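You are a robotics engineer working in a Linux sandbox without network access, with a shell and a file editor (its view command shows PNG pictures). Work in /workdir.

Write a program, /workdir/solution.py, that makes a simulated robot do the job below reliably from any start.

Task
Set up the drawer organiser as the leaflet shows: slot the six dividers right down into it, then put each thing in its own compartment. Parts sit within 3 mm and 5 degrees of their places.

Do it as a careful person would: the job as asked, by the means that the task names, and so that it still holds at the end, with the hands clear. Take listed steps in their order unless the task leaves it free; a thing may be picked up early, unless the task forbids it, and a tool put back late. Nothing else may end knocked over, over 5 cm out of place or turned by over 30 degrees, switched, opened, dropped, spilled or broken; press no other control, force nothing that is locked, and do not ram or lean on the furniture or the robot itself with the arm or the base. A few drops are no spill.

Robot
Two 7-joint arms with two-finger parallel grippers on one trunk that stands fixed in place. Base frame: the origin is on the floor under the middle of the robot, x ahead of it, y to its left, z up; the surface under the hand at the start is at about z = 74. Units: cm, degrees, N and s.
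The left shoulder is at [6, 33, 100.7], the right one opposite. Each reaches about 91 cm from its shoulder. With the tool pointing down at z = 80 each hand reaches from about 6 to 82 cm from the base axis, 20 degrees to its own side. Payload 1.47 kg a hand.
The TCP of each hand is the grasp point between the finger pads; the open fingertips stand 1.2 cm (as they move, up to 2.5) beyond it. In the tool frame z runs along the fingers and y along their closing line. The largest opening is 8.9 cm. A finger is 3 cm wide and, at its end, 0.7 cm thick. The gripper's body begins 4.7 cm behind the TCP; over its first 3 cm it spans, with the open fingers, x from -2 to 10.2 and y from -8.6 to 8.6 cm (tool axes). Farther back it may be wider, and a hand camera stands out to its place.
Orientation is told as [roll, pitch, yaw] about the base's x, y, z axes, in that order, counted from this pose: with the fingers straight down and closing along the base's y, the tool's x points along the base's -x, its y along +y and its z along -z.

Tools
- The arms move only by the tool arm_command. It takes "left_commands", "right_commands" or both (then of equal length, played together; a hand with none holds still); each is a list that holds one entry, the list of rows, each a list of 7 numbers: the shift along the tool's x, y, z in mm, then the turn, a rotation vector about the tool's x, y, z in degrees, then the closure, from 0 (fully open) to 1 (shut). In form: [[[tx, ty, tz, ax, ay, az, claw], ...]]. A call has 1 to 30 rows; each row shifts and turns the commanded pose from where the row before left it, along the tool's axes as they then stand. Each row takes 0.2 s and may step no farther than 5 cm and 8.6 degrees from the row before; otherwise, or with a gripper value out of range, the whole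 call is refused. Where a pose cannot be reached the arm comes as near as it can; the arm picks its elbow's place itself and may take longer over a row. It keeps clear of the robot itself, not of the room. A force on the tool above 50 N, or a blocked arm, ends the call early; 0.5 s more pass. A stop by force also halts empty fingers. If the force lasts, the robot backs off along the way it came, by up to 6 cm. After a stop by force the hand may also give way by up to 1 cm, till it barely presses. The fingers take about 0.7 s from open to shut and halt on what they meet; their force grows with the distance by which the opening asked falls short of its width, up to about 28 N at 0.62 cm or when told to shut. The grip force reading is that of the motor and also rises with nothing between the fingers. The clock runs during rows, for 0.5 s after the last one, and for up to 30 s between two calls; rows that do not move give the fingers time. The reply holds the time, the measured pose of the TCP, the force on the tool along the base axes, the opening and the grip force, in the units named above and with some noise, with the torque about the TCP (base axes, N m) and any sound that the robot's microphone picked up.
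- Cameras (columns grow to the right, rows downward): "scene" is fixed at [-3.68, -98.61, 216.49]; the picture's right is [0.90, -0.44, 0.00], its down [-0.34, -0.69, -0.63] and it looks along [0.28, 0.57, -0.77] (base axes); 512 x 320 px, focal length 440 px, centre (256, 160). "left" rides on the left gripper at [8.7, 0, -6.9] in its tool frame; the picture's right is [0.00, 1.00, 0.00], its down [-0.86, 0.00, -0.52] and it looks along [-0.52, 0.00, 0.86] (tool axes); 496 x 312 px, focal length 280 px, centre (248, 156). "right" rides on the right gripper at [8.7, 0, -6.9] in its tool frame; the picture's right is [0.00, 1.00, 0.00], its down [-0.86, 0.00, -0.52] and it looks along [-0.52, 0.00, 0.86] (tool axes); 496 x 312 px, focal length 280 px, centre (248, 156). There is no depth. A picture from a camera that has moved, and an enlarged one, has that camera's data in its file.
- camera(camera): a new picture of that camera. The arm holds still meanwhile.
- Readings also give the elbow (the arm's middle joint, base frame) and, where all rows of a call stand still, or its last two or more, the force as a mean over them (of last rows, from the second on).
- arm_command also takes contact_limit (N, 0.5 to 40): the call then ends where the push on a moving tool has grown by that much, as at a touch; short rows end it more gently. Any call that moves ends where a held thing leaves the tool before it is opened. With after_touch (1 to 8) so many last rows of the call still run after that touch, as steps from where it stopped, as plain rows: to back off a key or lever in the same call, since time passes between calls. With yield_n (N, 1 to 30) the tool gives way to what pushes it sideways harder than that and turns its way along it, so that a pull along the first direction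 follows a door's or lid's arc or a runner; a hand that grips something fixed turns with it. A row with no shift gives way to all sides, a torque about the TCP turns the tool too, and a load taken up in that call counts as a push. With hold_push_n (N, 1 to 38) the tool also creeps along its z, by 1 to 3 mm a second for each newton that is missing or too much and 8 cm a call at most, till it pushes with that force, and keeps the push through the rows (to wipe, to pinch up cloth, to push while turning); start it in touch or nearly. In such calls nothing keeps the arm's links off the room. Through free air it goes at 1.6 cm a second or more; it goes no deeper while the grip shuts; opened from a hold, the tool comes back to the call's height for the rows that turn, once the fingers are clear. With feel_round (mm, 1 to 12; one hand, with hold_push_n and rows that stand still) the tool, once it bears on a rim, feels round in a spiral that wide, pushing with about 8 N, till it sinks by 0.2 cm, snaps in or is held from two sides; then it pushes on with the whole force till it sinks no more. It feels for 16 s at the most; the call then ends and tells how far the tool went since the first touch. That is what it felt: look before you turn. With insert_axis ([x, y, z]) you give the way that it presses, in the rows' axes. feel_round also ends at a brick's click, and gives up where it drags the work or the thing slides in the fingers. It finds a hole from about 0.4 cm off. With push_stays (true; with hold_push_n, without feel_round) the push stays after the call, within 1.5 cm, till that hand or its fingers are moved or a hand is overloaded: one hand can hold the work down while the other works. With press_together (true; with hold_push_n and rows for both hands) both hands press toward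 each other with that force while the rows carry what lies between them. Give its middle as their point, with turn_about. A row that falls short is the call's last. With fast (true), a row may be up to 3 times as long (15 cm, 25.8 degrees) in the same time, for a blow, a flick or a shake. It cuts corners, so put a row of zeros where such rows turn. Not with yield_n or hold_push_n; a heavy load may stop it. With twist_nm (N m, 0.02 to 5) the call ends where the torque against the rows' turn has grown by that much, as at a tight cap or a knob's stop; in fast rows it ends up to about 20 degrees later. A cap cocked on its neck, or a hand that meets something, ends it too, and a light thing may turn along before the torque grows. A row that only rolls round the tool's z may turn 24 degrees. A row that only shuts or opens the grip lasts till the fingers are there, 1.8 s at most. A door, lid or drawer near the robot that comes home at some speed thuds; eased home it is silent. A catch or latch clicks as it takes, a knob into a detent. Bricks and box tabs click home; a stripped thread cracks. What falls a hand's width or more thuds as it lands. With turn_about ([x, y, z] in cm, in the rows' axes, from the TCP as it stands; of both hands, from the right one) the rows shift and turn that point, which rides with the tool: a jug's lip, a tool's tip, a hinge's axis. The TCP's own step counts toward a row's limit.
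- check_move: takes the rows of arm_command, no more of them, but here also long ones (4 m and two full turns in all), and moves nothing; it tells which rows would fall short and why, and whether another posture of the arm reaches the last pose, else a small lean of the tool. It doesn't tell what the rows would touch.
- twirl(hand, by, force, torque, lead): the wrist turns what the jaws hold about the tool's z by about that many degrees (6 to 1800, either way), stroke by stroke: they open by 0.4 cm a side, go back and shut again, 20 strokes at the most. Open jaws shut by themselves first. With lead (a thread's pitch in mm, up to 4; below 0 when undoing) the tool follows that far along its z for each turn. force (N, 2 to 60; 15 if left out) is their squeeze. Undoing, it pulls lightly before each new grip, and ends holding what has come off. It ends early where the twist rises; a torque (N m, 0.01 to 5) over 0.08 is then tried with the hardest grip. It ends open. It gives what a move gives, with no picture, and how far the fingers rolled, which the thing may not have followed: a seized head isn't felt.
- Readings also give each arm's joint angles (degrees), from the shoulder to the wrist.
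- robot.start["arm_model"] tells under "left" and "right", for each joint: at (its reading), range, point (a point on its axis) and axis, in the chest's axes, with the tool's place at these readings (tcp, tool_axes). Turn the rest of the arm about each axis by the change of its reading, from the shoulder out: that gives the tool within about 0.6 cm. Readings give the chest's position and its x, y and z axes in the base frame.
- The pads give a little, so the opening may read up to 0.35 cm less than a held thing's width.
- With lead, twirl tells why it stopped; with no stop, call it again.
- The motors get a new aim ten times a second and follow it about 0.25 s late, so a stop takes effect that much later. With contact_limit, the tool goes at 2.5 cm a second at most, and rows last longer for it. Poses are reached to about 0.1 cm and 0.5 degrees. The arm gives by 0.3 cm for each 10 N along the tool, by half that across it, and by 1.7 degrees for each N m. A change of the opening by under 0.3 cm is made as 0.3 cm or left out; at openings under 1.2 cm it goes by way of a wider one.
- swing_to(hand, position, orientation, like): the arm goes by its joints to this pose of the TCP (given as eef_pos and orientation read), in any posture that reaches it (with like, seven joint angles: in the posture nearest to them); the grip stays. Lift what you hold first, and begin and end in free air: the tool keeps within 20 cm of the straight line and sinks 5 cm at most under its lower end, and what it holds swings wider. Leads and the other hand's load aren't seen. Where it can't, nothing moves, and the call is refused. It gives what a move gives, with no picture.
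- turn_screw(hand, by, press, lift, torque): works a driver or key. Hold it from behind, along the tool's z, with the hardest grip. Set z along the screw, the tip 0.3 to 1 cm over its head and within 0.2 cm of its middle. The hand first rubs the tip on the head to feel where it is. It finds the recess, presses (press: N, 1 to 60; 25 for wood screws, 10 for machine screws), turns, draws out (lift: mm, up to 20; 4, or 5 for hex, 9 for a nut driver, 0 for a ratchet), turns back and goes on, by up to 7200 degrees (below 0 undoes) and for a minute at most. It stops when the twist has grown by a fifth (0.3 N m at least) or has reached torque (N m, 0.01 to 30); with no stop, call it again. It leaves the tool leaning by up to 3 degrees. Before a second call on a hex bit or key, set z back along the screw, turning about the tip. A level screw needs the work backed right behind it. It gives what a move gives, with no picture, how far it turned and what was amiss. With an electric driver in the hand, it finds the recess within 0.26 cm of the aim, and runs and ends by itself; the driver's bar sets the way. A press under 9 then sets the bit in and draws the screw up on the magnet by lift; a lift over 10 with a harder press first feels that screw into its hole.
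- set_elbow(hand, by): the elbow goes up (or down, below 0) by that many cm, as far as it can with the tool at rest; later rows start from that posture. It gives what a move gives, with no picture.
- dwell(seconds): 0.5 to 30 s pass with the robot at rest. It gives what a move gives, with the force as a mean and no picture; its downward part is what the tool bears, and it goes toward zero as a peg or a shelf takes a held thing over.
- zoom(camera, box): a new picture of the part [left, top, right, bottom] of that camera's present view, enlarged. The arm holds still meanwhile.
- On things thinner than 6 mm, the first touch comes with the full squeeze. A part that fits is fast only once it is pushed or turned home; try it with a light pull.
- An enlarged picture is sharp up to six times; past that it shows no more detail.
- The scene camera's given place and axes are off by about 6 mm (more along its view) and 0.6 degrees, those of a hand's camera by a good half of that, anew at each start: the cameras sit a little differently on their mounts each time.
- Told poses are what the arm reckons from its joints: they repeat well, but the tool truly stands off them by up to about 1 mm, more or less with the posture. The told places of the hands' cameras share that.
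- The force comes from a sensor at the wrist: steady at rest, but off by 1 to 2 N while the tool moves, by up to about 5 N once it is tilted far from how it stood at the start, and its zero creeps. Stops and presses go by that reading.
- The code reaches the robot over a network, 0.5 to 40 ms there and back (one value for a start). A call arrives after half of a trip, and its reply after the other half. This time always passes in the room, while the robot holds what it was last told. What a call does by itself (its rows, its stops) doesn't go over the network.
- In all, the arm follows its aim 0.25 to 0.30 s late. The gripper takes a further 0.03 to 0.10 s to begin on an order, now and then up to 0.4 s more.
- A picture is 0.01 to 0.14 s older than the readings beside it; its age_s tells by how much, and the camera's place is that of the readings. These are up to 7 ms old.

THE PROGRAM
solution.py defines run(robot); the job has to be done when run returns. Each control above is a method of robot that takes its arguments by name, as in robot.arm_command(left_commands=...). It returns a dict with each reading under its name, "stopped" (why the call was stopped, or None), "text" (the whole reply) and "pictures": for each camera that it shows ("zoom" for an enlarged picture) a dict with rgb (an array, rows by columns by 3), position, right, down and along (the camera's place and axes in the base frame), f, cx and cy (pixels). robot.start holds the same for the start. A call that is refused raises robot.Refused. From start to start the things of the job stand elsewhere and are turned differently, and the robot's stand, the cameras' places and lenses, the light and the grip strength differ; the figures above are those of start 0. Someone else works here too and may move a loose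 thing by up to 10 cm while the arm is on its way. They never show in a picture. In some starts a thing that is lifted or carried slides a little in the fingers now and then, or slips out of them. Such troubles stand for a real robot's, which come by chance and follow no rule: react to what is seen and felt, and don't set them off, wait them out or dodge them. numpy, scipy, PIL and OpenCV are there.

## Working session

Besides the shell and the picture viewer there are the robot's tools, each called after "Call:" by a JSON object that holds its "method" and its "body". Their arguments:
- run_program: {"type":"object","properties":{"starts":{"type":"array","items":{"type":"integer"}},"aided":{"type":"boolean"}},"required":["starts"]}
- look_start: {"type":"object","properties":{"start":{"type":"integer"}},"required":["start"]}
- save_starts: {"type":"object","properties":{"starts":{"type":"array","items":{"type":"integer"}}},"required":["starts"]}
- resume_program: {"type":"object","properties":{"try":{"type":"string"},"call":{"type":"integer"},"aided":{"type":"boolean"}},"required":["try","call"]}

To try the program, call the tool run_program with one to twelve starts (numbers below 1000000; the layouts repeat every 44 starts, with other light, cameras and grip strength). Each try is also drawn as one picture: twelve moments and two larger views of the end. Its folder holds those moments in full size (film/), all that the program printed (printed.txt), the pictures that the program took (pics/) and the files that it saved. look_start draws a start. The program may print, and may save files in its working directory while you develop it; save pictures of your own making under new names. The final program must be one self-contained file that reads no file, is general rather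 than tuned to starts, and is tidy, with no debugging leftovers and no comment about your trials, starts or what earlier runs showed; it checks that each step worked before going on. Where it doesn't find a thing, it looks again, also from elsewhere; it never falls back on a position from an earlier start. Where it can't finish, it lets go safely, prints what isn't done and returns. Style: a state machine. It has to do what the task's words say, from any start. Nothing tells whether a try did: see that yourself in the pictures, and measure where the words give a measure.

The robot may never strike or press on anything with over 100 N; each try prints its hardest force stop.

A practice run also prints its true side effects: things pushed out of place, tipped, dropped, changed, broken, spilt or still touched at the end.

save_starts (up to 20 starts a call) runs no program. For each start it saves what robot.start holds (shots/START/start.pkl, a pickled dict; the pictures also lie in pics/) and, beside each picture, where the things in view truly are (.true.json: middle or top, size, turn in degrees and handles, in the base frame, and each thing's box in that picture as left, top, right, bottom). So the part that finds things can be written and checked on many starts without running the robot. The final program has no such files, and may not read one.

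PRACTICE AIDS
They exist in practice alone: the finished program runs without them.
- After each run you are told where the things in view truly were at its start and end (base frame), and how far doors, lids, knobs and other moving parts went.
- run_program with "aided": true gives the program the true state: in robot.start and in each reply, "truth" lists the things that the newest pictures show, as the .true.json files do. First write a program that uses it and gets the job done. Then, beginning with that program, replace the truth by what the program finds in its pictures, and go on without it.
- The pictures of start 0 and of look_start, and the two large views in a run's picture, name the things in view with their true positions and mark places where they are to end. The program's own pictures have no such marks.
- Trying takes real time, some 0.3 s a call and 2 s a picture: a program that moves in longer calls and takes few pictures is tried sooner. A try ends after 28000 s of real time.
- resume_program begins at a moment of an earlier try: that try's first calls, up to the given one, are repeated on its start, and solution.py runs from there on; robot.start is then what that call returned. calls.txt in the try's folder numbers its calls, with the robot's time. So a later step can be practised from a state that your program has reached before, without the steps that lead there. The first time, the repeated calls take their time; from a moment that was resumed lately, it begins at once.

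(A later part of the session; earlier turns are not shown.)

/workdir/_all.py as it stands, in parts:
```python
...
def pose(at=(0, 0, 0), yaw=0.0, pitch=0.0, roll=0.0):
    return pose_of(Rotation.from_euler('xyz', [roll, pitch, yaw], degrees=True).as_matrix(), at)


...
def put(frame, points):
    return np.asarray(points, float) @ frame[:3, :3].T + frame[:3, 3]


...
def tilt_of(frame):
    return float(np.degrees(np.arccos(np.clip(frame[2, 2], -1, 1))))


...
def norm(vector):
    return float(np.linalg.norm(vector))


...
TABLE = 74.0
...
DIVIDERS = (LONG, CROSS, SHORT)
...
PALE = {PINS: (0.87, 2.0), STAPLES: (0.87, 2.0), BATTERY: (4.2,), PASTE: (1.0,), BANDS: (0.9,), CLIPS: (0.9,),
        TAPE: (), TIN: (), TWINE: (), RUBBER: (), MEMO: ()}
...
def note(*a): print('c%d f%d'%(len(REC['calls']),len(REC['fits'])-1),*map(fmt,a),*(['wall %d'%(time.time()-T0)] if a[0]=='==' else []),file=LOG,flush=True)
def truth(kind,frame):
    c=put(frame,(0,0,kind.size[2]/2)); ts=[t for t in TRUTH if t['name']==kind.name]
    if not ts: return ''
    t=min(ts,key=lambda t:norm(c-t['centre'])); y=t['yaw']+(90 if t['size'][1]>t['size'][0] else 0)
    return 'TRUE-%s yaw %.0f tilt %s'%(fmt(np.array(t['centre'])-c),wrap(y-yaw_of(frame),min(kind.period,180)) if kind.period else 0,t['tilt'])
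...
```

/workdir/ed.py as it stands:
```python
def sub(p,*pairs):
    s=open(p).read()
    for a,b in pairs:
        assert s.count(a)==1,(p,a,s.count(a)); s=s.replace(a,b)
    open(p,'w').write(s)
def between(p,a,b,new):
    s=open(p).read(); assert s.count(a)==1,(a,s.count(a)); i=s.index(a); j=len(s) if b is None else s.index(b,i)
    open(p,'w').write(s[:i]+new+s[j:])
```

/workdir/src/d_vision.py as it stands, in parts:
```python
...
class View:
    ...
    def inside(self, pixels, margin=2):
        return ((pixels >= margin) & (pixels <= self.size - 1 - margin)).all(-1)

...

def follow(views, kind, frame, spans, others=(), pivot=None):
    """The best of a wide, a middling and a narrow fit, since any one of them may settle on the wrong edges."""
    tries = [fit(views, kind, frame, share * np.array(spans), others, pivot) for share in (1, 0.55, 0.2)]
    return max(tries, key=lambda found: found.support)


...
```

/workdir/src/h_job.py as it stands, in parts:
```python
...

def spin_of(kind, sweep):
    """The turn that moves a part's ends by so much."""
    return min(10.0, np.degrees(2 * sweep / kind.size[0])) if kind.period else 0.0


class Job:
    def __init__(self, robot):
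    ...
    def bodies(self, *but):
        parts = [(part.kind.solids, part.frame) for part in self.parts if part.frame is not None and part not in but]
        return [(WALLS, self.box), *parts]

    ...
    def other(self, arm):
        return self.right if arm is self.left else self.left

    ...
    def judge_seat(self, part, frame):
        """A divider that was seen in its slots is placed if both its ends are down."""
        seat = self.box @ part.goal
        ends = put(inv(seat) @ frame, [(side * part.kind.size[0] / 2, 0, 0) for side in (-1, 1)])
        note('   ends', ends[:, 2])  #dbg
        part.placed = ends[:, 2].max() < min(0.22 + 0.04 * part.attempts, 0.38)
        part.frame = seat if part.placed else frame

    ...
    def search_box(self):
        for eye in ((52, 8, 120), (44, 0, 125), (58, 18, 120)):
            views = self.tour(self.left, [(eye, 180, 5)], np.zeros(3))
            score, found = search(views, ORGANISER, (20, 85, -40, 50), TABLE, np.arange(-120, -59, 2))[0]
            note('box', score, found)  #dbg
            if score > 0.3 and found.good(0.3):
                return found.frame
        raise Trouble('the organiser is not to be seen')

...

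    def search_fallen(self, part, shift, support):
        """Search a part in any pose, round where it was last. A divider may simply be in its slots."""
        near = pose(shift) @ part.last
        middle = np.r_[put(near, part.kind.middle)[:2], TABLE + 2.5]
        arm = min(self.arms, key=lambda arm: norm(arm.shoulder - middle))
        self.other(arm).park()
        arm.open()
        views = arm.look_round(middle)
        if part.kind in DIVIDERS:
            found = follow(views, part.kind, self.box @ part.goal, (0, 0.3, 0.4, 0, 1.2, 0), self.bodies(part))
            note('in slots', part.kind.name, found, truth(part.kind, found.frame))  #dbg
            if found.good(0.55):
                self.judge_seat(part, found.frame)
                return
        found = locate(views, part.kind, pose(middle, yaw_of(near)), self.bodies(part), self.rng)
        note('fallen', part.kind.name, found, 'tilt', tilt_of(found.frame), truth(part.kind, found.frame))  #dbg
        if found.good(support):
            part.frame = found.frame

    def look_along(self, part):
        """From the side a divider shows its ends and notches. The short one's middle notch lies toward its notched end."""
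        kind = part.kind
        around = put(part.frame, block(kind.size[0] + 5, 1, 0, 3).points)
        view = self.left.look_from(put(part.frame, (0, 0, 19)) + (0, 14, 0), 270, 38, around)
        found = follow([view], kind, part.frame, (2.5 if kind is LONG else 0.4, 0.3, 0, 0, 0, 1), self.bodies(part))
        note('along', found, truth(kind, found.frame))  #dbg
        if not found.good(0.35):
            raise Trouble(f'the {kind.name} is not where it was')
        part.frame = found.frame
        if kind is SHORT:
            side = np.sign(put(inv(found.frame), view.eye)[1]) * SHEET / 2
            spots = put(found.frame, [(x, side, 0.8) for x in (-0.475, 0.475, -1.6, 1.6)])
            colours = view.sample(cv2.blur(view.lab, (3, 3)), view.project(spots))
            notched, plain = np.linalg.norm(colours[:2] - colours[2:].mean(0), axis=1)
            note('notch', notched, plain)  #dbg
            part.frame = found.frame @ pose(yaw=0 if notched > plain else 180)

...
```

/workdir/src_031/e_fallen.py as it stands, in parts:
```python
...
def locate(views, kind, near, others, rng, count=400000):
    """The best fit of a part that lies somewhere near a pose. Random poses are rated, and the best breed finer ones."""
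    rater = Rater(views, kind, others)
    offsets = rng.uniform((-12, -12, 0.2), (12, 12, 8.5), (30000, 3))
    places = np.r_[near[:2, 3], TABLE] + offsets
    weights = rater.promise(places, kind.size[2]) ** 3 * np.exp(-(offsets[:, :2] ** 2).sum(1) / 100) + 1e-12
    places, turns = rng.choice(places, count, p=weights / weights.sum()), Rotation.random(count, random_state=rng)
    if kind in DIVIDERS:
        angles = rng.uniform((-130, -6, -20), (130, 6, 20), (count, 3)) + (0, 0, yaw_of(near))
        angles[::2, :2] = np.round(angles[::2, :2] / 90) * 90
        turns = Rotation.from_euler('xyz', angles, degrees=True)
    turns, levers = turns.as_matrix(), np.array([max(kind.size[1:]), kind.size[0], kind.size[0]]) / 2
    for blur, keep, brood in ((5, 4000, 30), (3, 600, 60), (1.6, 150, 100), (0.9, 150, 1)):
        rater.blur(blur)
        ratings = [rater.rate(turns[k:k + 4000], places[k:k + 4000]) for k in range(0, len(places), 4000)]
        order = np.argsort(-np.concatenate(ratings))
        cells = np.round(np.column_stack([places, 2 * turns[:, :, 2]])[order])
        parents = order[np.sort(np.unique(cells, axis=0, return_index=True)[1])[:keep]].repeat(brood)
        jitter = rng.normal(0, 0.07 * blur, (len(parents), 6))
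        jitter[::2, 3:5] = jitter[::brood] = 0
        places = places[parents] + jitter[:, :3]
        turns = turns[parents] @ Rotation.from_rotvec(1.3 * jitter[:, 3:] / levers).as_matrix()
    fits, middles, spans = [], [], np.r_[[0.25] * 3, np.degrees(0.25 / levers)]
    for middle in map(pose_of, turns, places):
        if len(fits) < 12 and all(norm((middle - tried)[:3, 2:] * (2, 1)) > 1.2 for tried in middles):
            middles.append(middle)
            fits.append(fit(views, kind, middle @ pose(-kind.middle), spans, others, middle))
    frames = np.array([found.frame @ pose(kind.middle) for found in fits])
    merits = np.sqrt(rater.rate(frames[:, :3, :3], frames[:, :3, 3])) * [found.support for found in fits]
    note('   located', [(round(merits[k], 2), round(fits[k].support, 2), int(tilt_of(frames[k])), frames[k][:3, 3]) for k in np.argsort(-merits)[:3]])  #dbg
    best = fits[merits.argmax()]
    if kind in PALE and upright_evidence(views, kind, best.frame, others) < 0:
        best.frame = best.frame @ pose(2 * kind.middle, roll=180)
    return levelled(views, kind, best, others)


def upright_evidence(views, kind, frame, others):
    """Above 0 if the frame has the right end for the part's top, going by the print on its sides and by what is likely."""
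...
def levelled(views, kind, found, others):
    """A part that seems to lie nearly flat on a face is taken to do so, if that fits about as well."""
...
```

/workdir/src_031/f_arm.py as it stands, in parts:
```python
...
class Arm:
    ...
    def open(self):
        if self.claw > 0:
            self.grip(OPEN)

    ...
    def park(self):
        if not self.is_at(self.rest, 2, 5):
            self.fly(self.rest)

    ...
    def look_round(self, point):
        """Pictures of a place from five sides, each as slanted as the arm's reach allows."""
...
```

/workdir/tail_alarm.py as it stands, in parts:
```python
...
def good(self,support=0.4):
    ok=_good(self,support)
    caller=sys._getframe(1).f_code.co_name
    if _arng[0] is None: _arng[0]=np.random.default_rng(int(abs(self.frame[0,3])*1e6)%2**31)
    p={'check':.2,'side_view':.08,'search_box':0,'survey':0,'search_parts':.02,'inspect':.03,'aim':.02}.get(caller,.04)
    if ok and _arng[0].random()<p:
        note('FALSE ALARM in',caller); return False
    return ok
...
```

```bash
cd /workdir; cat src/a_head.py src/b_shapes.py src/c_kinds.py; cat ed.py build.py tail_alarm.py; cat score.py
```

```text
"""Set up the drawer organiser as its leaflet shows: six dividers, then fourteen things.

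Units are cm, degrees and N. A pose is a 4x4 matrix. Every part is known by its shape; the hand
cameras find it by its colour and outline, and the same outline fit tells how it lies in the fingers
and how it sits in the organiser. A state machine takes the parts in the leaflet's order.
"""
import copy
import itertools
from contextlib import suppress
from dataclasses import dataclass, field, replace
from enum import Enum, auto

import cv2
import numpy as np
from scipy.ndimage import gaussian_filter1d
from scipy.optimize import least_squares
from scipy.spatial.transform import Rotation


# ---------------------------------------------------------------- poses

def pose_of(turn, at):
    out = np.eye(4)
    out[:3, :3], out[:3, 3] = turn, at
    return out


def pose(at=(0, 0, 0), yaw=0.0, pitch=0.0, roll=0.0):
    return pose_of(Rotation.from_euler('xyz', [roll, pitch, yaw], degrees=True).as_matrix(), at)


def twist(six):
    """The pose of a shift (first three numbers) and a rotation vector (last three)."""
    return pose_of(Rotation.from_rotvec(six[3:6], degrees=True).as_matrix(), six[:3])


def righting(way):
    """The turn that makes a nearly upright way upright."""
    return twist(np.r_[0, 0, 0, np.degrees(np.cross(way, UP))])


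def inv(frame):
    return np.linalg.inv(frame)


def put(frame, points):
    return np.asarray(points, float) @ frame[:3, :3].T + frame[:3, 3]


def yaw_of(frame):
    return float(np.degrees(np.arctan2(frame[1, 0], frame[0, 0])))


def tilt_of(frame):
    return float(np.degrees(np.arccos(np.clip(frame[2, 2], -1, 1))))


def wrap(angle, period=360.0):
    return (angle + period / 2) % period - period / 2


def heading(angle):
    return np.array([np.cos(np.radians(angle)), np.sin(np.radians(angle)), 0.0])


def norm(vector):
    return float(np.linalg.norm(vector))


UP = np.array([0.0, 0.0, 1.0])
FINGERS_DOWN = np.diag([-1.0, 1.0, -1.0, 1.0])


# ---------------------------------------------------------------- shapes

def ring(a, b, z, corner=0.0):
    """A rectangle with half sizes a and b and round corners (a circle where corner = a = b)."""
    steps = 1 if corner <= 0 else 4 if corner < 0.7 else 13
    turns = np.concatenate([np.linspace(q, q + 1, steps) for q in range(4)]) * np.pi / 2
    signs = np.repeat([[1, 1], [-1, 1], [-1, -1], [1, -1]], steps, axis=0)
    flat = signs * [a - corner, b - corner] + corner * np.column_stack([np.cos(turns), np.sin(turns)])
    return np.column_stack([flat, np.full(len(flat), z)])


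class Solid:
    """A convex body, or (with a normal) the edges of a flat face. A hole has the part's colour outside."""

    WAYS = np.vstack([[np.array(way) / norm(way) for way in itertools.product((-1, 0, 1), repeat=3) if any(way)],
                      [heading(22.5 + 45 * k) for k in range(8)]])

    def __init__(self, points, normal=None, hole=False, ways=WAYS):
        self.points, self.normal, self.hole, self.ways = np.asarray(points, float), normal, hole, ways
        self.extent = (self.points @ ways.T).max(0)

    def moved(self, frame):
        normal = None if self.normal is None else frame[:3, :3] @ self.normal
        return Solid(put(frame, self.points), normal, self.hole, self.ways @ frame[:3, :3].T)

    def distance(self, points):
        return (points @ self.ways.T - self.extent).max(-1)

    def hides(self, points, eye, margin):
        """Which of the points the body, grown by the margin, hides from the eye."""
        if self.normal is not None:
            return np.zeros(len(points), bool)
        room = margin + self.extent - points @ self.ways.T
        rate = (eye - points) @ self.ways.T
        cross = room / np.where(np.abs(rate) < 1e-9, 1e-9, rate)
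        enter = np.where(rate <= -1e-9, cross, 0).max(1)
        return np.maximum(enter, 0) < np.where(rate > -1e-9, cross, 1).min(1)


def block(length, width, low, high, corner=0.0, bevel=0.0):
    rings = []
    for angle in np.radians([0, 30, 60, 90] if bevel else [0]):
        inset, rise = bevel * (1 - np.cos(angle)), bevel * (1 - np.sin(angle))
        for z in (low + rise, high - rise):
            rings.append(ring(length / 2 - inset, width / 2 - inset, z, max(corner, bevel) - inset))
    return Solid(np.vstack(rings))


def turned(*profile):
    """A body of revolution from (diameter, height) pairs."""
    return Solid(np.vstack([ring(d / 2, d / 2, z, d / 2) for d, z in profile]))


def face(length, width, z, corner=0.0, hole=False):
    return Solid(ring(length / 2, width / 2, z, corner), UP, hole)


def disc(diameter, z, hole=False):
    return face(diameter, diameter, z, diameter / 2, hole)


def carton(length, width, height):
    return [face(length, width, height), block(length, width, 0, height)]


def tub(diameter, height, lid):
    return [disc(diameter - 0.1, height), turned((diameter, height - lid), (diameter, height - 0.1)),
            turned((diameter - 0.2, 0.1), (diameter - 0.2, height - lid))]


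OPEN = 8.88
ON_EDGE = pose(roll=90)
FINGER = [block(2.8, 3.6, -0.2, 0.0, 0.25).moved(pose((0, 0, -1.93)) @ ON_EDGE),
          block(3.0, 3.8, -0.7, -0.2, 0.3).moved(pose((0, 0, -1.9)) @ ON_EDGE),
          block(1.5, 3.0, -1.25, -0.7, 0.4).moved(pose((0, 0, -2.35)) @ ON_EDGE),
          block(2.4, 4.0, -1.8, 0.0).moved(pose((0, 0, -5.7)) @ ON_EDGE)]


def tip_of(opening):
    """How far the fingertips stand beyond the TCP: the fingers swing on 5.5 cm links."""
    return float(np.sqrt(5.5 ** 2 - (opening / 2 - 0.895) ** 2) - 3.005)


def finger_frames(opening):
    return [pose((0, side * opening / 2, tip_of(opening)), yaw=90 - 90 * side) for side in (1, -1)]


# ---------------------------------------------------------------- the parts

@dataclass(frozen=True)
class Tint:
    """A colour as log(red / green) and log(blue / green), with the range of its brightness."""
    red: float
    blue: float
    darkest: float = 0.15
    brightest: float = 1.0


@dataclass(eq=False)
class Kind:
    """A part's shape, in a frame at the middle of its foot with x along its length."""
    name: str
    size: tuple
    tint: Tint
    solids: list
    period: float = 180.0      # the turn after which it looks the same; 0 for a round thing
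    depth: float = 1.2         # how far below its top the fingertips go
    grips: dict = None         # the width between the pads, by the tool's turn against the part
    mark: Solid = None         # the outline from above by which it is searched

    def __post_init__(self):
        length, width, height = self.size
        self.grips = self.grips or ({0: width, 90: length} if self.period == 180 else {0: width})
        self.mark = self.mark or self.solids[0]
        self.middle, self.corners = UP * height / 2, np.vstack([solid.points for solid in self.solids])

    def heights(self, frame):
        return put(frame, self.corners)[:, 2]


TABLE = 74.0
TRAY = 0.4
FLOOR = 0.5
RACK = 0.6
SHEET, BLADE, NOTCH, CHAMFER = 0.4, 2.8, 0.46, 0.15
COLUMN_LINES = (-8.0, -3.2, 3.2, 8.0)
ROW_LINES = (-2.6, 2.6)

WOOD, IVORY = Tint(0.2, -0.55), Tint(0.04, -0.19, 0.5)
ORGANISER = Kind('organiser', (30, 20, 3.6), WOOD, [block(30, 20, 0, 3.6, 0.1, 0.1)], mark=face(30, 20, 3.6))
WALLS = [block(*size, 0, 3.6).moved(pose(side * np.array(at))) for side in (-1, 1)
         for size, at in (((30, 0.8), (0, 9.6, 0)), ((0.8, 20), (14.6, 0, 0)))]


def divider(name, length, notches, notches_up, period=180.0):
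    cuts = sorted([-length / 2 + CHAMFER, length / 2 - CHAMFER] +
                  [x + side * (NOTCH / 2 + CHAMFER) for x in notches * notches_up for side in (-1, 1)])
    tops = [face(b - a, SHEET, BLADE).moved(pose(((a + b) / 2, 0, 0))) for a, b in zip(cuts[::2], cuts[1::2])]
    slits = [face(NOTCH, BLADE / 2, SHEET / 2, hole=True).moved(pose((x, 0, BLADE * (0.25 + 0.5 * notches_up)), roll=roll))
             for x in notches for roll in (-90, 90)]
    return Kind(name, (length, SHEET, BLADE), IVORY, [block(length, SHEET, 0, BLADE), *tops, *slits], period, 1.8,
                dict.fromkeys(np.arange(0, period, 180), SHEET), face(length, SHEET, BLADE))


LONG = divider('long divider', 28.9, COLUMN_LINES, True)
CROSS = divider('cross divider', 18.9, ROW_LINES, False)
SHORT = divider('short divider', 12.75, (-5.675, -0.475), False, 360.0)
DIVIDERS = (LONG, CROSS, SHORT)

TAPE = Kind('washi tape roll', (5.2, 5.2, 3.0), Tint(-0.84, -0.13),
            [disc(5.2, 3.0), turned((5.2, 0), (5.2, 3.0)), disc(3.15, 3.0, hole=True)], 0)
PRINTED_BOX = [*carton(5.6, 3.6, 3.4), face(5.02, 3.28, 3.4, hole=True), face(4.72, 2.98, 3.4)]
PINS = Kind('drawing pin box', (5.6, 3.6, 3.4), Tint(1.12, -0.18), PRINTED_BOX)
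BANDS = Kind('rubber band tub', (5.2, 5.2, 4.6), Tint(0.02, -0.12, 0.35), tub(5.2, 4.6, 0.9), 0, 1.3)
TIN = Kind('stamp tin', (5.7, 3.7, 2.4), Tint(0.03, -0.22, 0.3), [face(5.6, 3.6, 2.4, 0.45), block(5.7, 3.7, 0, 2.35, 0.5)],
           180, 0.8)
TWINE = Kind('twine spool', (5.0, 5.0, 4.6), Tint(0.24, -0.51, 0.3),
             [disc(4.9, 4.6), turned((5.0, 4.2), (5.0, 4.55)), turned((4.6, 0.4), (4.6, 4.2)),
              turned((5.0, 0), (5.0, 0.4))], 0, 1.3)
STAMP = Kind('address stamp', (5.2, 3.8, 5.8), Tint(0.26, -0.48),
             [face(5.1, 3.7, 1.9), block(5.2, 3.8, 0.3, 1.9, bevel=0.15), turned((1.6, 1.9), (1.4, 3.4)),
              turned((1.4, 3.4), (2.6, 4.6), (2.6, 5.3), (2.3, 5.65), (1.6, 5.8))],
             180, 1.7, dict.fromkeys(range(0, 180, 30), 2.6))
BOTTLE = Kind('correction fluid bottle', (3.2, 3.2, 6.6), Tint(0.01, -0.11, 0.6),
              [turned((3.2, 0.1), (3.2, 3.6), (2.2, 4.1)), turned((2.0, 4.1), (1.85, 6.6))], 0, 1.8, {0: 1.95}, disc(3.2, 3.4))
BATTERY = Kind('battery carton', (5.6, 3.0, 5.2), Tint(0.5, -0.82), carton(5.6, 3.0, 5.2), 180, 1.7)
PASTE = Kind('paste pot', (3.6, 3.6, 5.2), Tint(0.49, 0.55), tub(3.6, 5.2, 1.1), 0, 1.5)
RUBBER = Kind('block rubber', (5.2, 3.6, 2.0), Tint(0.46, -0.03), [block(5.2, 3.6, 0, 2.0, bevel=0.4)], 180, 1.1,
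              mark=face(5.2, 3.6, 1.6, 0.35))
MEMO = Kind('memo cube', (5.1, 5.1, 4.2), Tint(0.07, -0.95), carton(5.1, 5.1, 4.2), 90)
STAPLES = Kind('staple box', (5.6, 3.6, 3.4), Tint(-0.55, 0.41), PRINTED_BOX)
CLIPS = Kind('paper clip tub', (5.2, 5.2, 4.0), Tint(-0.69, -0.66), tub(5.2, 4.0, 0.9), 0)
PUNCH = Kind('hole punch', (9.8, 5.0, 4.4), Tint(0.04, -0.17, 0.0),
             [block(9.75, 4.8, 3.2, 4.4, bevel=0.4), block(9.8, 5.0, 0, 0.9, bevel=0.3), face(9.0, 4.2, 1.05)], 180, 1.3,
             {0: 4.8}, face(9.6, 4.6, 4.15, 0.35))

# The leaflet, step by step: each part with its place and turn in the organiser, whose x points to
# the robot's right and whose y points away from it. Within a step the low things come first, since
# the fingers need the room beside them.
LEAFLET = [
    (LONG, 0, 2.6, 0), (LONG, 0, -2.6, 0),
    (CROSS, -8, 0, 90), (CROSS, -3.2, 0, 90), (CROSS, 3.2, 0, 90),
    (SHORT, 8, 3.075, 90),
    (TIN, 5.6, 6, 90), (TAPE, -11.2, 6, 0), (PINS, -5.6, 6, 90), (TWINE, 11.2, 6, 0), (BANDS, 0, 6, 0),
    (RUBBER, 11.2, 0, 0), (PASTE, 5.6, 0, 0), (BATTERY, 0, 0, 0), (STAMP, -11.2, 0, 0), (BOTTLE, -5.6, 0, 0),
    (STAPLES, -5.6, -6, 90), (CLIPS, 0, -6, 0), (MEMO, -11.2, -6, 0), (PUNCH, 8.8, -6.08, 0)]
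# The things whose shape is the same either way up, with the heights at which their sides are paler than if upside down.
PALE = {PINS: (0.87, 2.0), STAPLES: (0.87, 2.0), BATTERY: (4.2,), PASTE: (1.0,), BANDS: (0.9,), CLIPS: (0.9,),
        TAPE: (), TIN: (), TWINE: (), RUBBER: (), MEMO: ()}
SEARCH_ORDER = [CROSS, LONG, SHORT, MEMO, STAPLES, PINS, CLIPS, PASTE, TAPE, BATTERY, RUBBER, TWINE, STAMP, BOTTLE,
                BANDS, TIN, PUNCH]
GRID = Kind('grid', ORGANISER.size, IVORY, [kind.mark.moved(pose((u, v, FLOOR), turn)) for kind, u, v, turn in LEAFLET[:6]])
def sub(p,*pairs):
    s=open(p).read()
    for a,b in pairs:
        assert s.count(a)==1,(p,a,s.count(a)); s=s.replace(a,b)
    open(p,'w').write(s)
def between(p,a,b,new):
    s=open(p).read(); assert s.count(a)==1,(a,s.count(a)); i=s.index(a); j=len(s) if b is None else s.index(b,i)
    open(p,'w').write(s[:i]+new+s[j:])
import glob,sys
src=''.join(open(f).read() for f in sorted(glob.glob('/workdir/src/*.py')))
if 'final' in sys.argv: out=''.join(l for l in src.splitlines(True) if '#dbg' not in l)
else: out=src+open('/workdir/dev_tail.py').read()+''.join(open(f).read() for f in sys.argv[1:])
open('/workdir/solution.py','w').write(out); compile(out,'solution.py','exec'); print(len(out.splitlines()),'lines')

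# false alarms at random (practice only)
MAXCALLS=2200; MAXWALL=3600
_good=Fit.good; _arng=[None]
def good(self,support=0.4):
    ok=_good(self,support)
    caller=sys._getframe(1).f_code.co_name
    if _arng[0] is None: _arng[0]=np.random.default_rng(int(abs(self.frame[0,3])*1e6)%2**31)
    p={'check':.2,'side_view':.08,'search_box':0,'survey':0,'search_parts':.02,'inspect':.03,'aim':.02}.get(caller,.04)
    if ok and _arng[0].random()<p:
        note('FALSE ALARM in',caller); return False
    return ok
Fit.good=good
from lib import *
import os,re
for d in sorted(glob.glob(f'/workdir/runs/{sys.argv[1]}_start*'),key=lambda s:int(s.split('start')[1])):
    R=pickle.load(open(d+'/rec.pkl','rb')); last={}
    for v in R['views']:
        names={t['name'] for t in v['truth']}
        for n in names: last[n]=[t for t in v['truth'] if t['name']==n]
    o=last['drawer organiser'][0]; log=open(d+'/log.txt').read()
    # organiser yaw from the cross dividers and things is too coarse: use the reported one refined by least squares
    P,Q,N=[],[],[]
    box0=pose((*o['centre'][:2],74),wrap(o['yaw']+90,180)-90)
    for k,u,v,turn in LEAFLET:
        if k is PUNCH: v=-6
        if k.name not in last: continue
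        t=min(last[k.name],key=lambda t:norm(put(box0,(u,v,0))[:2]-t['centre'][:2]))
        P.append((u,v,0)); Q.append(t['centre']); N.append((k,t,turn))
    P,Q=np.array(P),np.array(Q)
    dy=min(np.arange(-.55,.56,.05),key=lambda a:np.minimum(np.linalg.norm((put(box0@pose(yaw=a),P)-Q)[:,:2],axis=1),.3).sum()); box=box0@pose(yaw=dy)
    E=np.linalg.norm((put(box,P)-Q)[:,:2],axis=1); out=[]
    for e,(k,t,turn) in zip(E,N):
        y=wrap(t['yaw']+(90 if t['size'][1]>t['size'][0] else 0)-yaw_of(box)-turn,min(k.period,180)) if k.period else 0
        z=t['centre'][2]-74.5-k.size[2]/2
        if e>.17 or abs(y)>2.4 or abs(z)>.11 or t['tilt']>1: out.append('%s %.1fmm %.0fdeg z%.1f t%d'%(k.name,10*e,y,z,t['tilt']))
    print(os.path.basename(d),'wall',re.findall(r'wall (\d+)',log)[-1],'mean %.1f max %.1f'%(10*E.mean(),10*E.max()),'nudges',log.count('== NUDGE'),'blocked',log.count('BLOCKED'),'troubles',log.count('TROUBLE'),out)
```

```bash
cd /workdir; cp -r src src_033; cat > /tmp/e1.py <<'EOF'
import sys; sys.path.insert(0,'/workdir')
from ed import *
sub('/workdir/src/e_fallen.py',
('''    places = np.r_[near[:2, 3], TABLE] + offsets
''','''    places = np.r_[put(near, kind.middle)[:2], TABLE] + offsets
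'''),
('''    fits, middles, spans = [], [], np.r_[[0.25] * 3, np.degrees(0.25 / levers)]
''','''    fits = [follow(views, kind, near, (1, 1, 0.5, 0, 0, spin_of(kind, 0.5)), others)]
    middles, spans = [], np.r_[[0.25] * 3, np.degrees(0.25 / levers)]
'''),
('''if len(fits) < 12 and''','''if len(middles) < 12 and'''),
('''    best = fits[merits.argmax()]
    if kind in PALE and upright_evidence(views, kind, best.frame, others) < 0:
        best.frame = best.frame @ pose(2 * kind.middle, roll=180)
    return levelled(views, kind, best, others)
''','''    return fits[merits.argmax()]
'''))
sub('/workdir/src/h_job.py',
('''def spin_of(kind, sweep):
    """The turn that moves a part's ends by so much."""
    return min(10.0, np.degrees(2 * sweep / kind.size[0])) if kind.period else 0.0


''',''),
('''            if score > 0.3 and found.good(0.3):
''','''            if score * found.support > 0.09 and found.good(0.3):
'''))
sub('/workdir/src/d_vision.py',
('''def follow(views''','''def spin_of(kind, sweep):
    """The turn that moves a part's ends by so much."""
    return min(10.0, np.degrees(2 * sweep / kind.size[0])) if kind.period else 0.0


def follow(views'''))
between('/workdir/src/h_job.py','    def search_fallen(self','    def look_along(self','''    def search_fallen(self, part, shift, support):
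        """Search a part in any pose, round where it was last. A divider may simply be in its slots."""
        kind, near, others = part.kind, pose(shift) @ part.last, self.bodies(part)
        middle = np.r_[put(near, kind.middle)[:2], TABLE + 2.5]
        arm = min(self.arms, key=lambda arm: norm(arm.shoulder - middle))
        self.other(arm).park()
        arm.open()
        views = arm.look_round(middle)
        if kind in DIVIDERS:
            found = follow(views, kind, self.box @ part.goal, (0, 0.3, 0.4, 0, 1.2, 0), others)
            note('in slots', kind.name, found, truth(kind, found.frame))  #dbg
            if found.good(0.6) and found.points > 400:
                self.judge_seat(part, found.frame)
                return
        found = locate(views, kind, near, others, self.rng)
        sunk = self.inside(found.frame) and abs(found.frame[2, 2]) > 0.9    # then shade hides the print on its sides
        if kind in PALE and (found.frame[2, 2] if sunk else upright_evidence(views, kind, found.frame, others)) < 0:
            found.frame = found.frame @ pose(2 * kind.middle, roll=180)
        found = levelled(views, kind, found, others)
        note('fallen', kind.name, found, 'tilt', tilt_of(found.frame), truth(kind, found.frame))  #dbg
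        if found.good(support):
            part.frame = found.frame

''')
EOF
python /tmp/e1.py && python build.py tail_alarm.py; cat src/f_arm.py
```

```text
1886 lines


# ---------------------------------------------------------------- the arms

SAFE, HIGH = TABLE + 12.0, TABLE + 21.0
REACH = 63.3


class Trouble(Exception):
    """A step did not go as planned."""


def tool_pose(q):
    """The pose of tool coordinates: x, y, z, yaw (not wrapped), pitch and roll."""
    return pose(q[:3], *q[3:]) @ FINGERS_DOWN


def coordinates(tool, near_yaw):
    roll, pitch, yaw = Rotation.from_matrix((tool @ FINGERS_DOWN)[:3, :3]).as_euler('xyz', degrees=True)
    return np.r_[tool[:3, 3], near_yaw + wrap(yaw - near_yaw), pitch, roll]


def raised(q, by):
    return q + [0, 0, by, 0, 0, 0]


def at_least(q, z):
    return raised(q, max(0.0, z - q[2]))


def backed(q, by):
    """So much higher, by a way on which the pads stay in their planes."""
    across = tool_pose(q)[:3, 1]
    way = UP - across[2] * across
    return q + np.r_[by * way / way[2], 0, 0, 0]


def withdrawn(q, by):
    """So far back along the fingers."""
    return q - np.r_[by * tool_pose(q)[:3, 2], 0, 0, 0]


def camera_stand(eye, yaw, slant):
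    """The tool coordinates that put the camera at a point, looking along a heading and slanted from plumb."""
    q = np.r_[eye, yaw, CAMERA_TILT - slant, 0]
    q[:3] -= tool_pose(q)[:3, :3] @ CAMERA_MOUNT[:3, 3]
    return q


class Link:
    """The robot's controls, with the newest readings."""

    def __init__(self, robot):
        self.robot, self.readings = robot, dict(robot.start)

    def call(self, control, **arguments):
        try:
            reply = getattr(self.robot, control)(**arguments)
        except self.robot.Refused as refusal:
            raise Trouble(f'{control} was refused: {refusal}')
        self.readings.update(reply)
        return reply


class Arm:
    """One arm with its gripper and camera. Its bias is what it reckons too much against the other."""

    def __init__(self, link, name):
        self.link, self.name, self.side = link, name, 1 if name == 'left' else -1
        self.shoulder = np.add(link.readings['chest position'], link.readings['arm_model'][name]['point'][0])
        self.bias, self.mount_error, self.claw = np.zeros(3), np.zeros(6), 0.0
        self.rest = np.array([32, 46 * self.side, 104, 90 * self.side, 0, 0], float)

    def read(self, what):
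        return np.array(self.link.readings[f'{self.name}_{what}'], float)

    def tool(self):
        return pose(self.read('eef_pos') - self.bias, *self.read('orientation')[::-1]) @ FINGERS_DOWN

    def where(self):
        return coordinates(self.tool(), self.middle_yaw(self.read('eef_pos')) + self.side * self.read('joint angles')[6])

    def is_at(self, q, shift=0.5, turn=2.0):
        error = q - self.where()
        return norm(error[:3]) <= shift and norm(error[3:]) <= turn

    def opening(self):
        return float(self.read('width'))

    def holds(self):
        """Whether something keeps the fingers from the opening that was asked."""
        return self.opening() > (1 - self.claw) * OPEN + 0.2

    def middle_yaw(self, point):
        """The tool's yaw at a point with the last joint in the middle of its range."""
        return np.degrees(np.arctan2(point[1] - self.shoulder[1], point[0] - self.shoulder[0])) + 180 * self.side

    def reaches(self, q):
        """Whether the wrist, which circles the tool's axis, comes within the arm's length of the shoulder."""
        along_tool = put(inv(tool_pose(q)), self.shoulder) + [0, 0, 24.7]
        return np.hypot(along_tool[2], norm(along_tool[:2]) - 7.6) < REACH

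    def within_reach(self, q):
        """The pose, drawn back toward the shoulder as far as need be."""
        q = q.copy()
        for _ in range(60):
            if not self.reaches(q):
                q[:3] += (self.shoulder - q[:3]) / norm(self.shoulder - q[:3])
        return q

    def move(self, *stops, step=3.5, limit=None):
        """Go straight from stop to stop, easing in and out. Gives the reason if the move ended early."""
        path = [self.where()]
        for stop in stops:
            start, way = path[-1], stop - path[-1]
            span = max(norm(way[:3]) / step, norm(way[3:]) / min(7.5, 5 * step))
            if span > 1e-3:
                count = int(np.ceil(span)) + 2 * (span > 1)
                shares = np.cumsum([min(k + 1, count - k, 3) for k in range(count)])
                path += [start + way * share / shares[-1] for share in shares]
        path += [path[-1]] * 2
        steps = [inv(tool_pose(a)) @ tool_pose(b) for a, b in zip(path, path[1:])]
        rows = [[*(10 * s[:3, 3]), *Rotation.from_matrix(s[:3, :3]).as_rotvec(degrees=True), self.claw] for s in steps]
        options = {} if limit is None else {'contact_limit': limit}
        for first in range(0, len(rows), 30):
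            chunk = np.round(rows[first:first + 30], 5).tolist()
            stopped = self.link.call('arm_command', **{f'{self.name}_commands': [chunk]}, **options)['stopped']
            if stopped:
                note(self.name, 'STOPPED', stopped, self.where(), 'F', self.read('contact_force'), 'M', self.read('moment'), 'w', self.opening())  #dbg
                return stopped
        return None

    def go(self, *stops, **options):
        stopped = self.move(*stops, **options)
        if stopped:
            raise Trouble(f'the {self.name} hand was stopped: {stopped}')

    def rise(self, by, step=0.5):
        self.go(raised(self.where(), by), step=step)

    def travel(self, target, height=SAFE, step=3.5):
        """Go up to a safe height, across (drawn in where the straight way is out of reach) and on to the target."""
        across = np.linspace(at_least(self.where(), height), at_least(target, height), 7)
        detour = [self.within_reach(q) for q in across[1:-1] if not self.reaches(q)]
        self.go(across[0], *detour, across[-1], target, step=step)
        note(self.name, 'at', self.where(), 'err', self.where() - target, self.read('joint angles').astype(int), 'elbow', self.read('elbow').astype(int))  #dbg
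        if not self.is_at(target):
            self.go(target, step=step)
        if not self.is_at(target):
            raise Trouble(f'the {self.name} hand did not get to its place')

    def settle(self, target, shift=0.06, turn=0.5, tries=4):
        """Nudge the hand till its readings are the target's: the joints stick on small steps."""
        for _ in range(tries):
            error = target - self.where()
            if norm(error[:2]) <= shift and abs(error[2]) <= 0.1 and abs(error[3]) <= turn and norm(error[4:]) <= 2 * turn:
                break
            self.go(target)
        note('   settled', _, target - self.where())  #dbg

    def press(self, push, idle, steps, step):
        """Go down in small steps till the force is so much above the idle one. Tells whether it got there."""
        for _ in range(steps):
            self.move(raised(self.where(), -step), step=step, limit=8)
            note('   press', self.where(), 'F', self.read('contact_force') - idle)  #dbg
            if (self.read('contact_force') - idle)[2] > push:
                return True
        return False

    def grip(self, opening):
        self.claw = float(np.clip(1 - opening / OPEN, 0, 1))
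        self.link.call('arm_command', **{f'{self.name}_commands': [[[0, 0, 0, 0, 0, 0, self.claw]] * 3]})

    def open(self):
        if self.claw > 0:
            self.grip(OPEN)

    def let_go(self, opening):
        self.grip(opening)
        self.go(raised(self.where(), 2.0), at_least(raised(self.where(), 2.0), SAFE), step=2.0)

    def back_away(self):
        self.grip(min(self.opening() + 1.2, OPEN))
        self.go(withdrawn(self.where(), 12), step=1.5, limit=10)
        self.park()

    def swing(self, q):
        """Go by the joints, to the posture with the elbow over the line of the arm. Where there is none, stay."""
        middle = self.middle_yaw(q)
        with suppress(Trouble):
            self.link.call('swing_to', hand=self.name, position=(q[:3] + self.bias).tolist(),
                           orientation=[q[5], q[4], wrap(q[3])],
                           like=[180 - self.side * middle, 0, 0, 110, 0, 70, self.side * (q[3] - middle)])
        note(self.name, 'swung', self.where() - q, self.read('joint angles').astype(int))  #dbg

    def fly(self, target):
        """Take the empty hand to a pose. On long straight moves the elbow would wander aside, so those are swings."""
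        aside = abs(self.read('joint angles')[2])
        if aside > 45 or norm((target - self.where())[:2]) > 20:
            if self.where()[2] < HIGH - 1:
                self.go(at_least(self.where(), SAFE), self.within_reach(at_least(self.where(), HIGH)))
            if aside > 70:
                self.swing(self.where())
            self.swing(self.within_reach(at_least(target, HIGH)))
        if not self.is_at(target, 0.2, 1):
            self.travel(target)

    def park(self):
        if not self.is_at(self.rest, 2, 5):
            self.fly(self.rest)

    def look(self, around=None):
        """A picture; with points, an enlarged one that just holds them."""
        if around is None:
            picture = self.link.call('camera', camera=self.name)['pictures'][self.name]
        else:
            whole = self.link.robot.start['pictures'][self.name]
            size = np.array(whole['rgb'].shape[1::-1])
            local = put(inv(self.tool() @ twist(self.mount_error) @ CAMERA_MOUNT), around)
            pixels = (local[:, :2] / local[:, 2:] * whole['f'] + size / 2).clip(0, size)
            half = size / 2 * np.clip((np.ptp(pixels, axis=0) / size).max() * 1.1, 1 / 3, 1)
            middle = ((pixels.min(0) + pixels.max(0)) / 2).clip(half, size - half)
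            box = np.r_[middle - half, middle + half].tolist()
            picture = self.link.call('zoom', camera=self.name, box=box)['pictures']['zoom']
        return View(picture, self.read('eef_pos') - self.bias, self.opening(), self.mount_error)

    def stand(self, eye, yaw, slant):
        """Bring the camera to a point, or as near as the arm gets."""
        q = self.within_reach(camera_stand(eye, yaw, slant))
        if not self.is_at(q, 1, 3):
            self.fly(q)

    def look_from(self, eye, yaw, slant, around=None):
        self.stand(eye, yaw, slant)
        return self.look(around)

    def look_round(self, point):
        """Pictures of a place from five sides, each as slanted as the arm's reach allows."""
        views = []
        for yaw in self.middle_yaw(point) - 10 * self.side + np.arange(-140, 141, 70):
            stands = [(point + 28 * (np.cos(np.radians(slant)) * UP - np.sin(np.radians(slant)) * heading(yaw)), yaw, slant + 3)
                      for slant in (38, 26, 14, 2, -10)]
            stand = next((stand for stand in stands if self.reaches(camera_stand(*stand))), stands[-1])
            with suppress(Trouble):
                views.append(self.look_from(*stand))
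        return views
```

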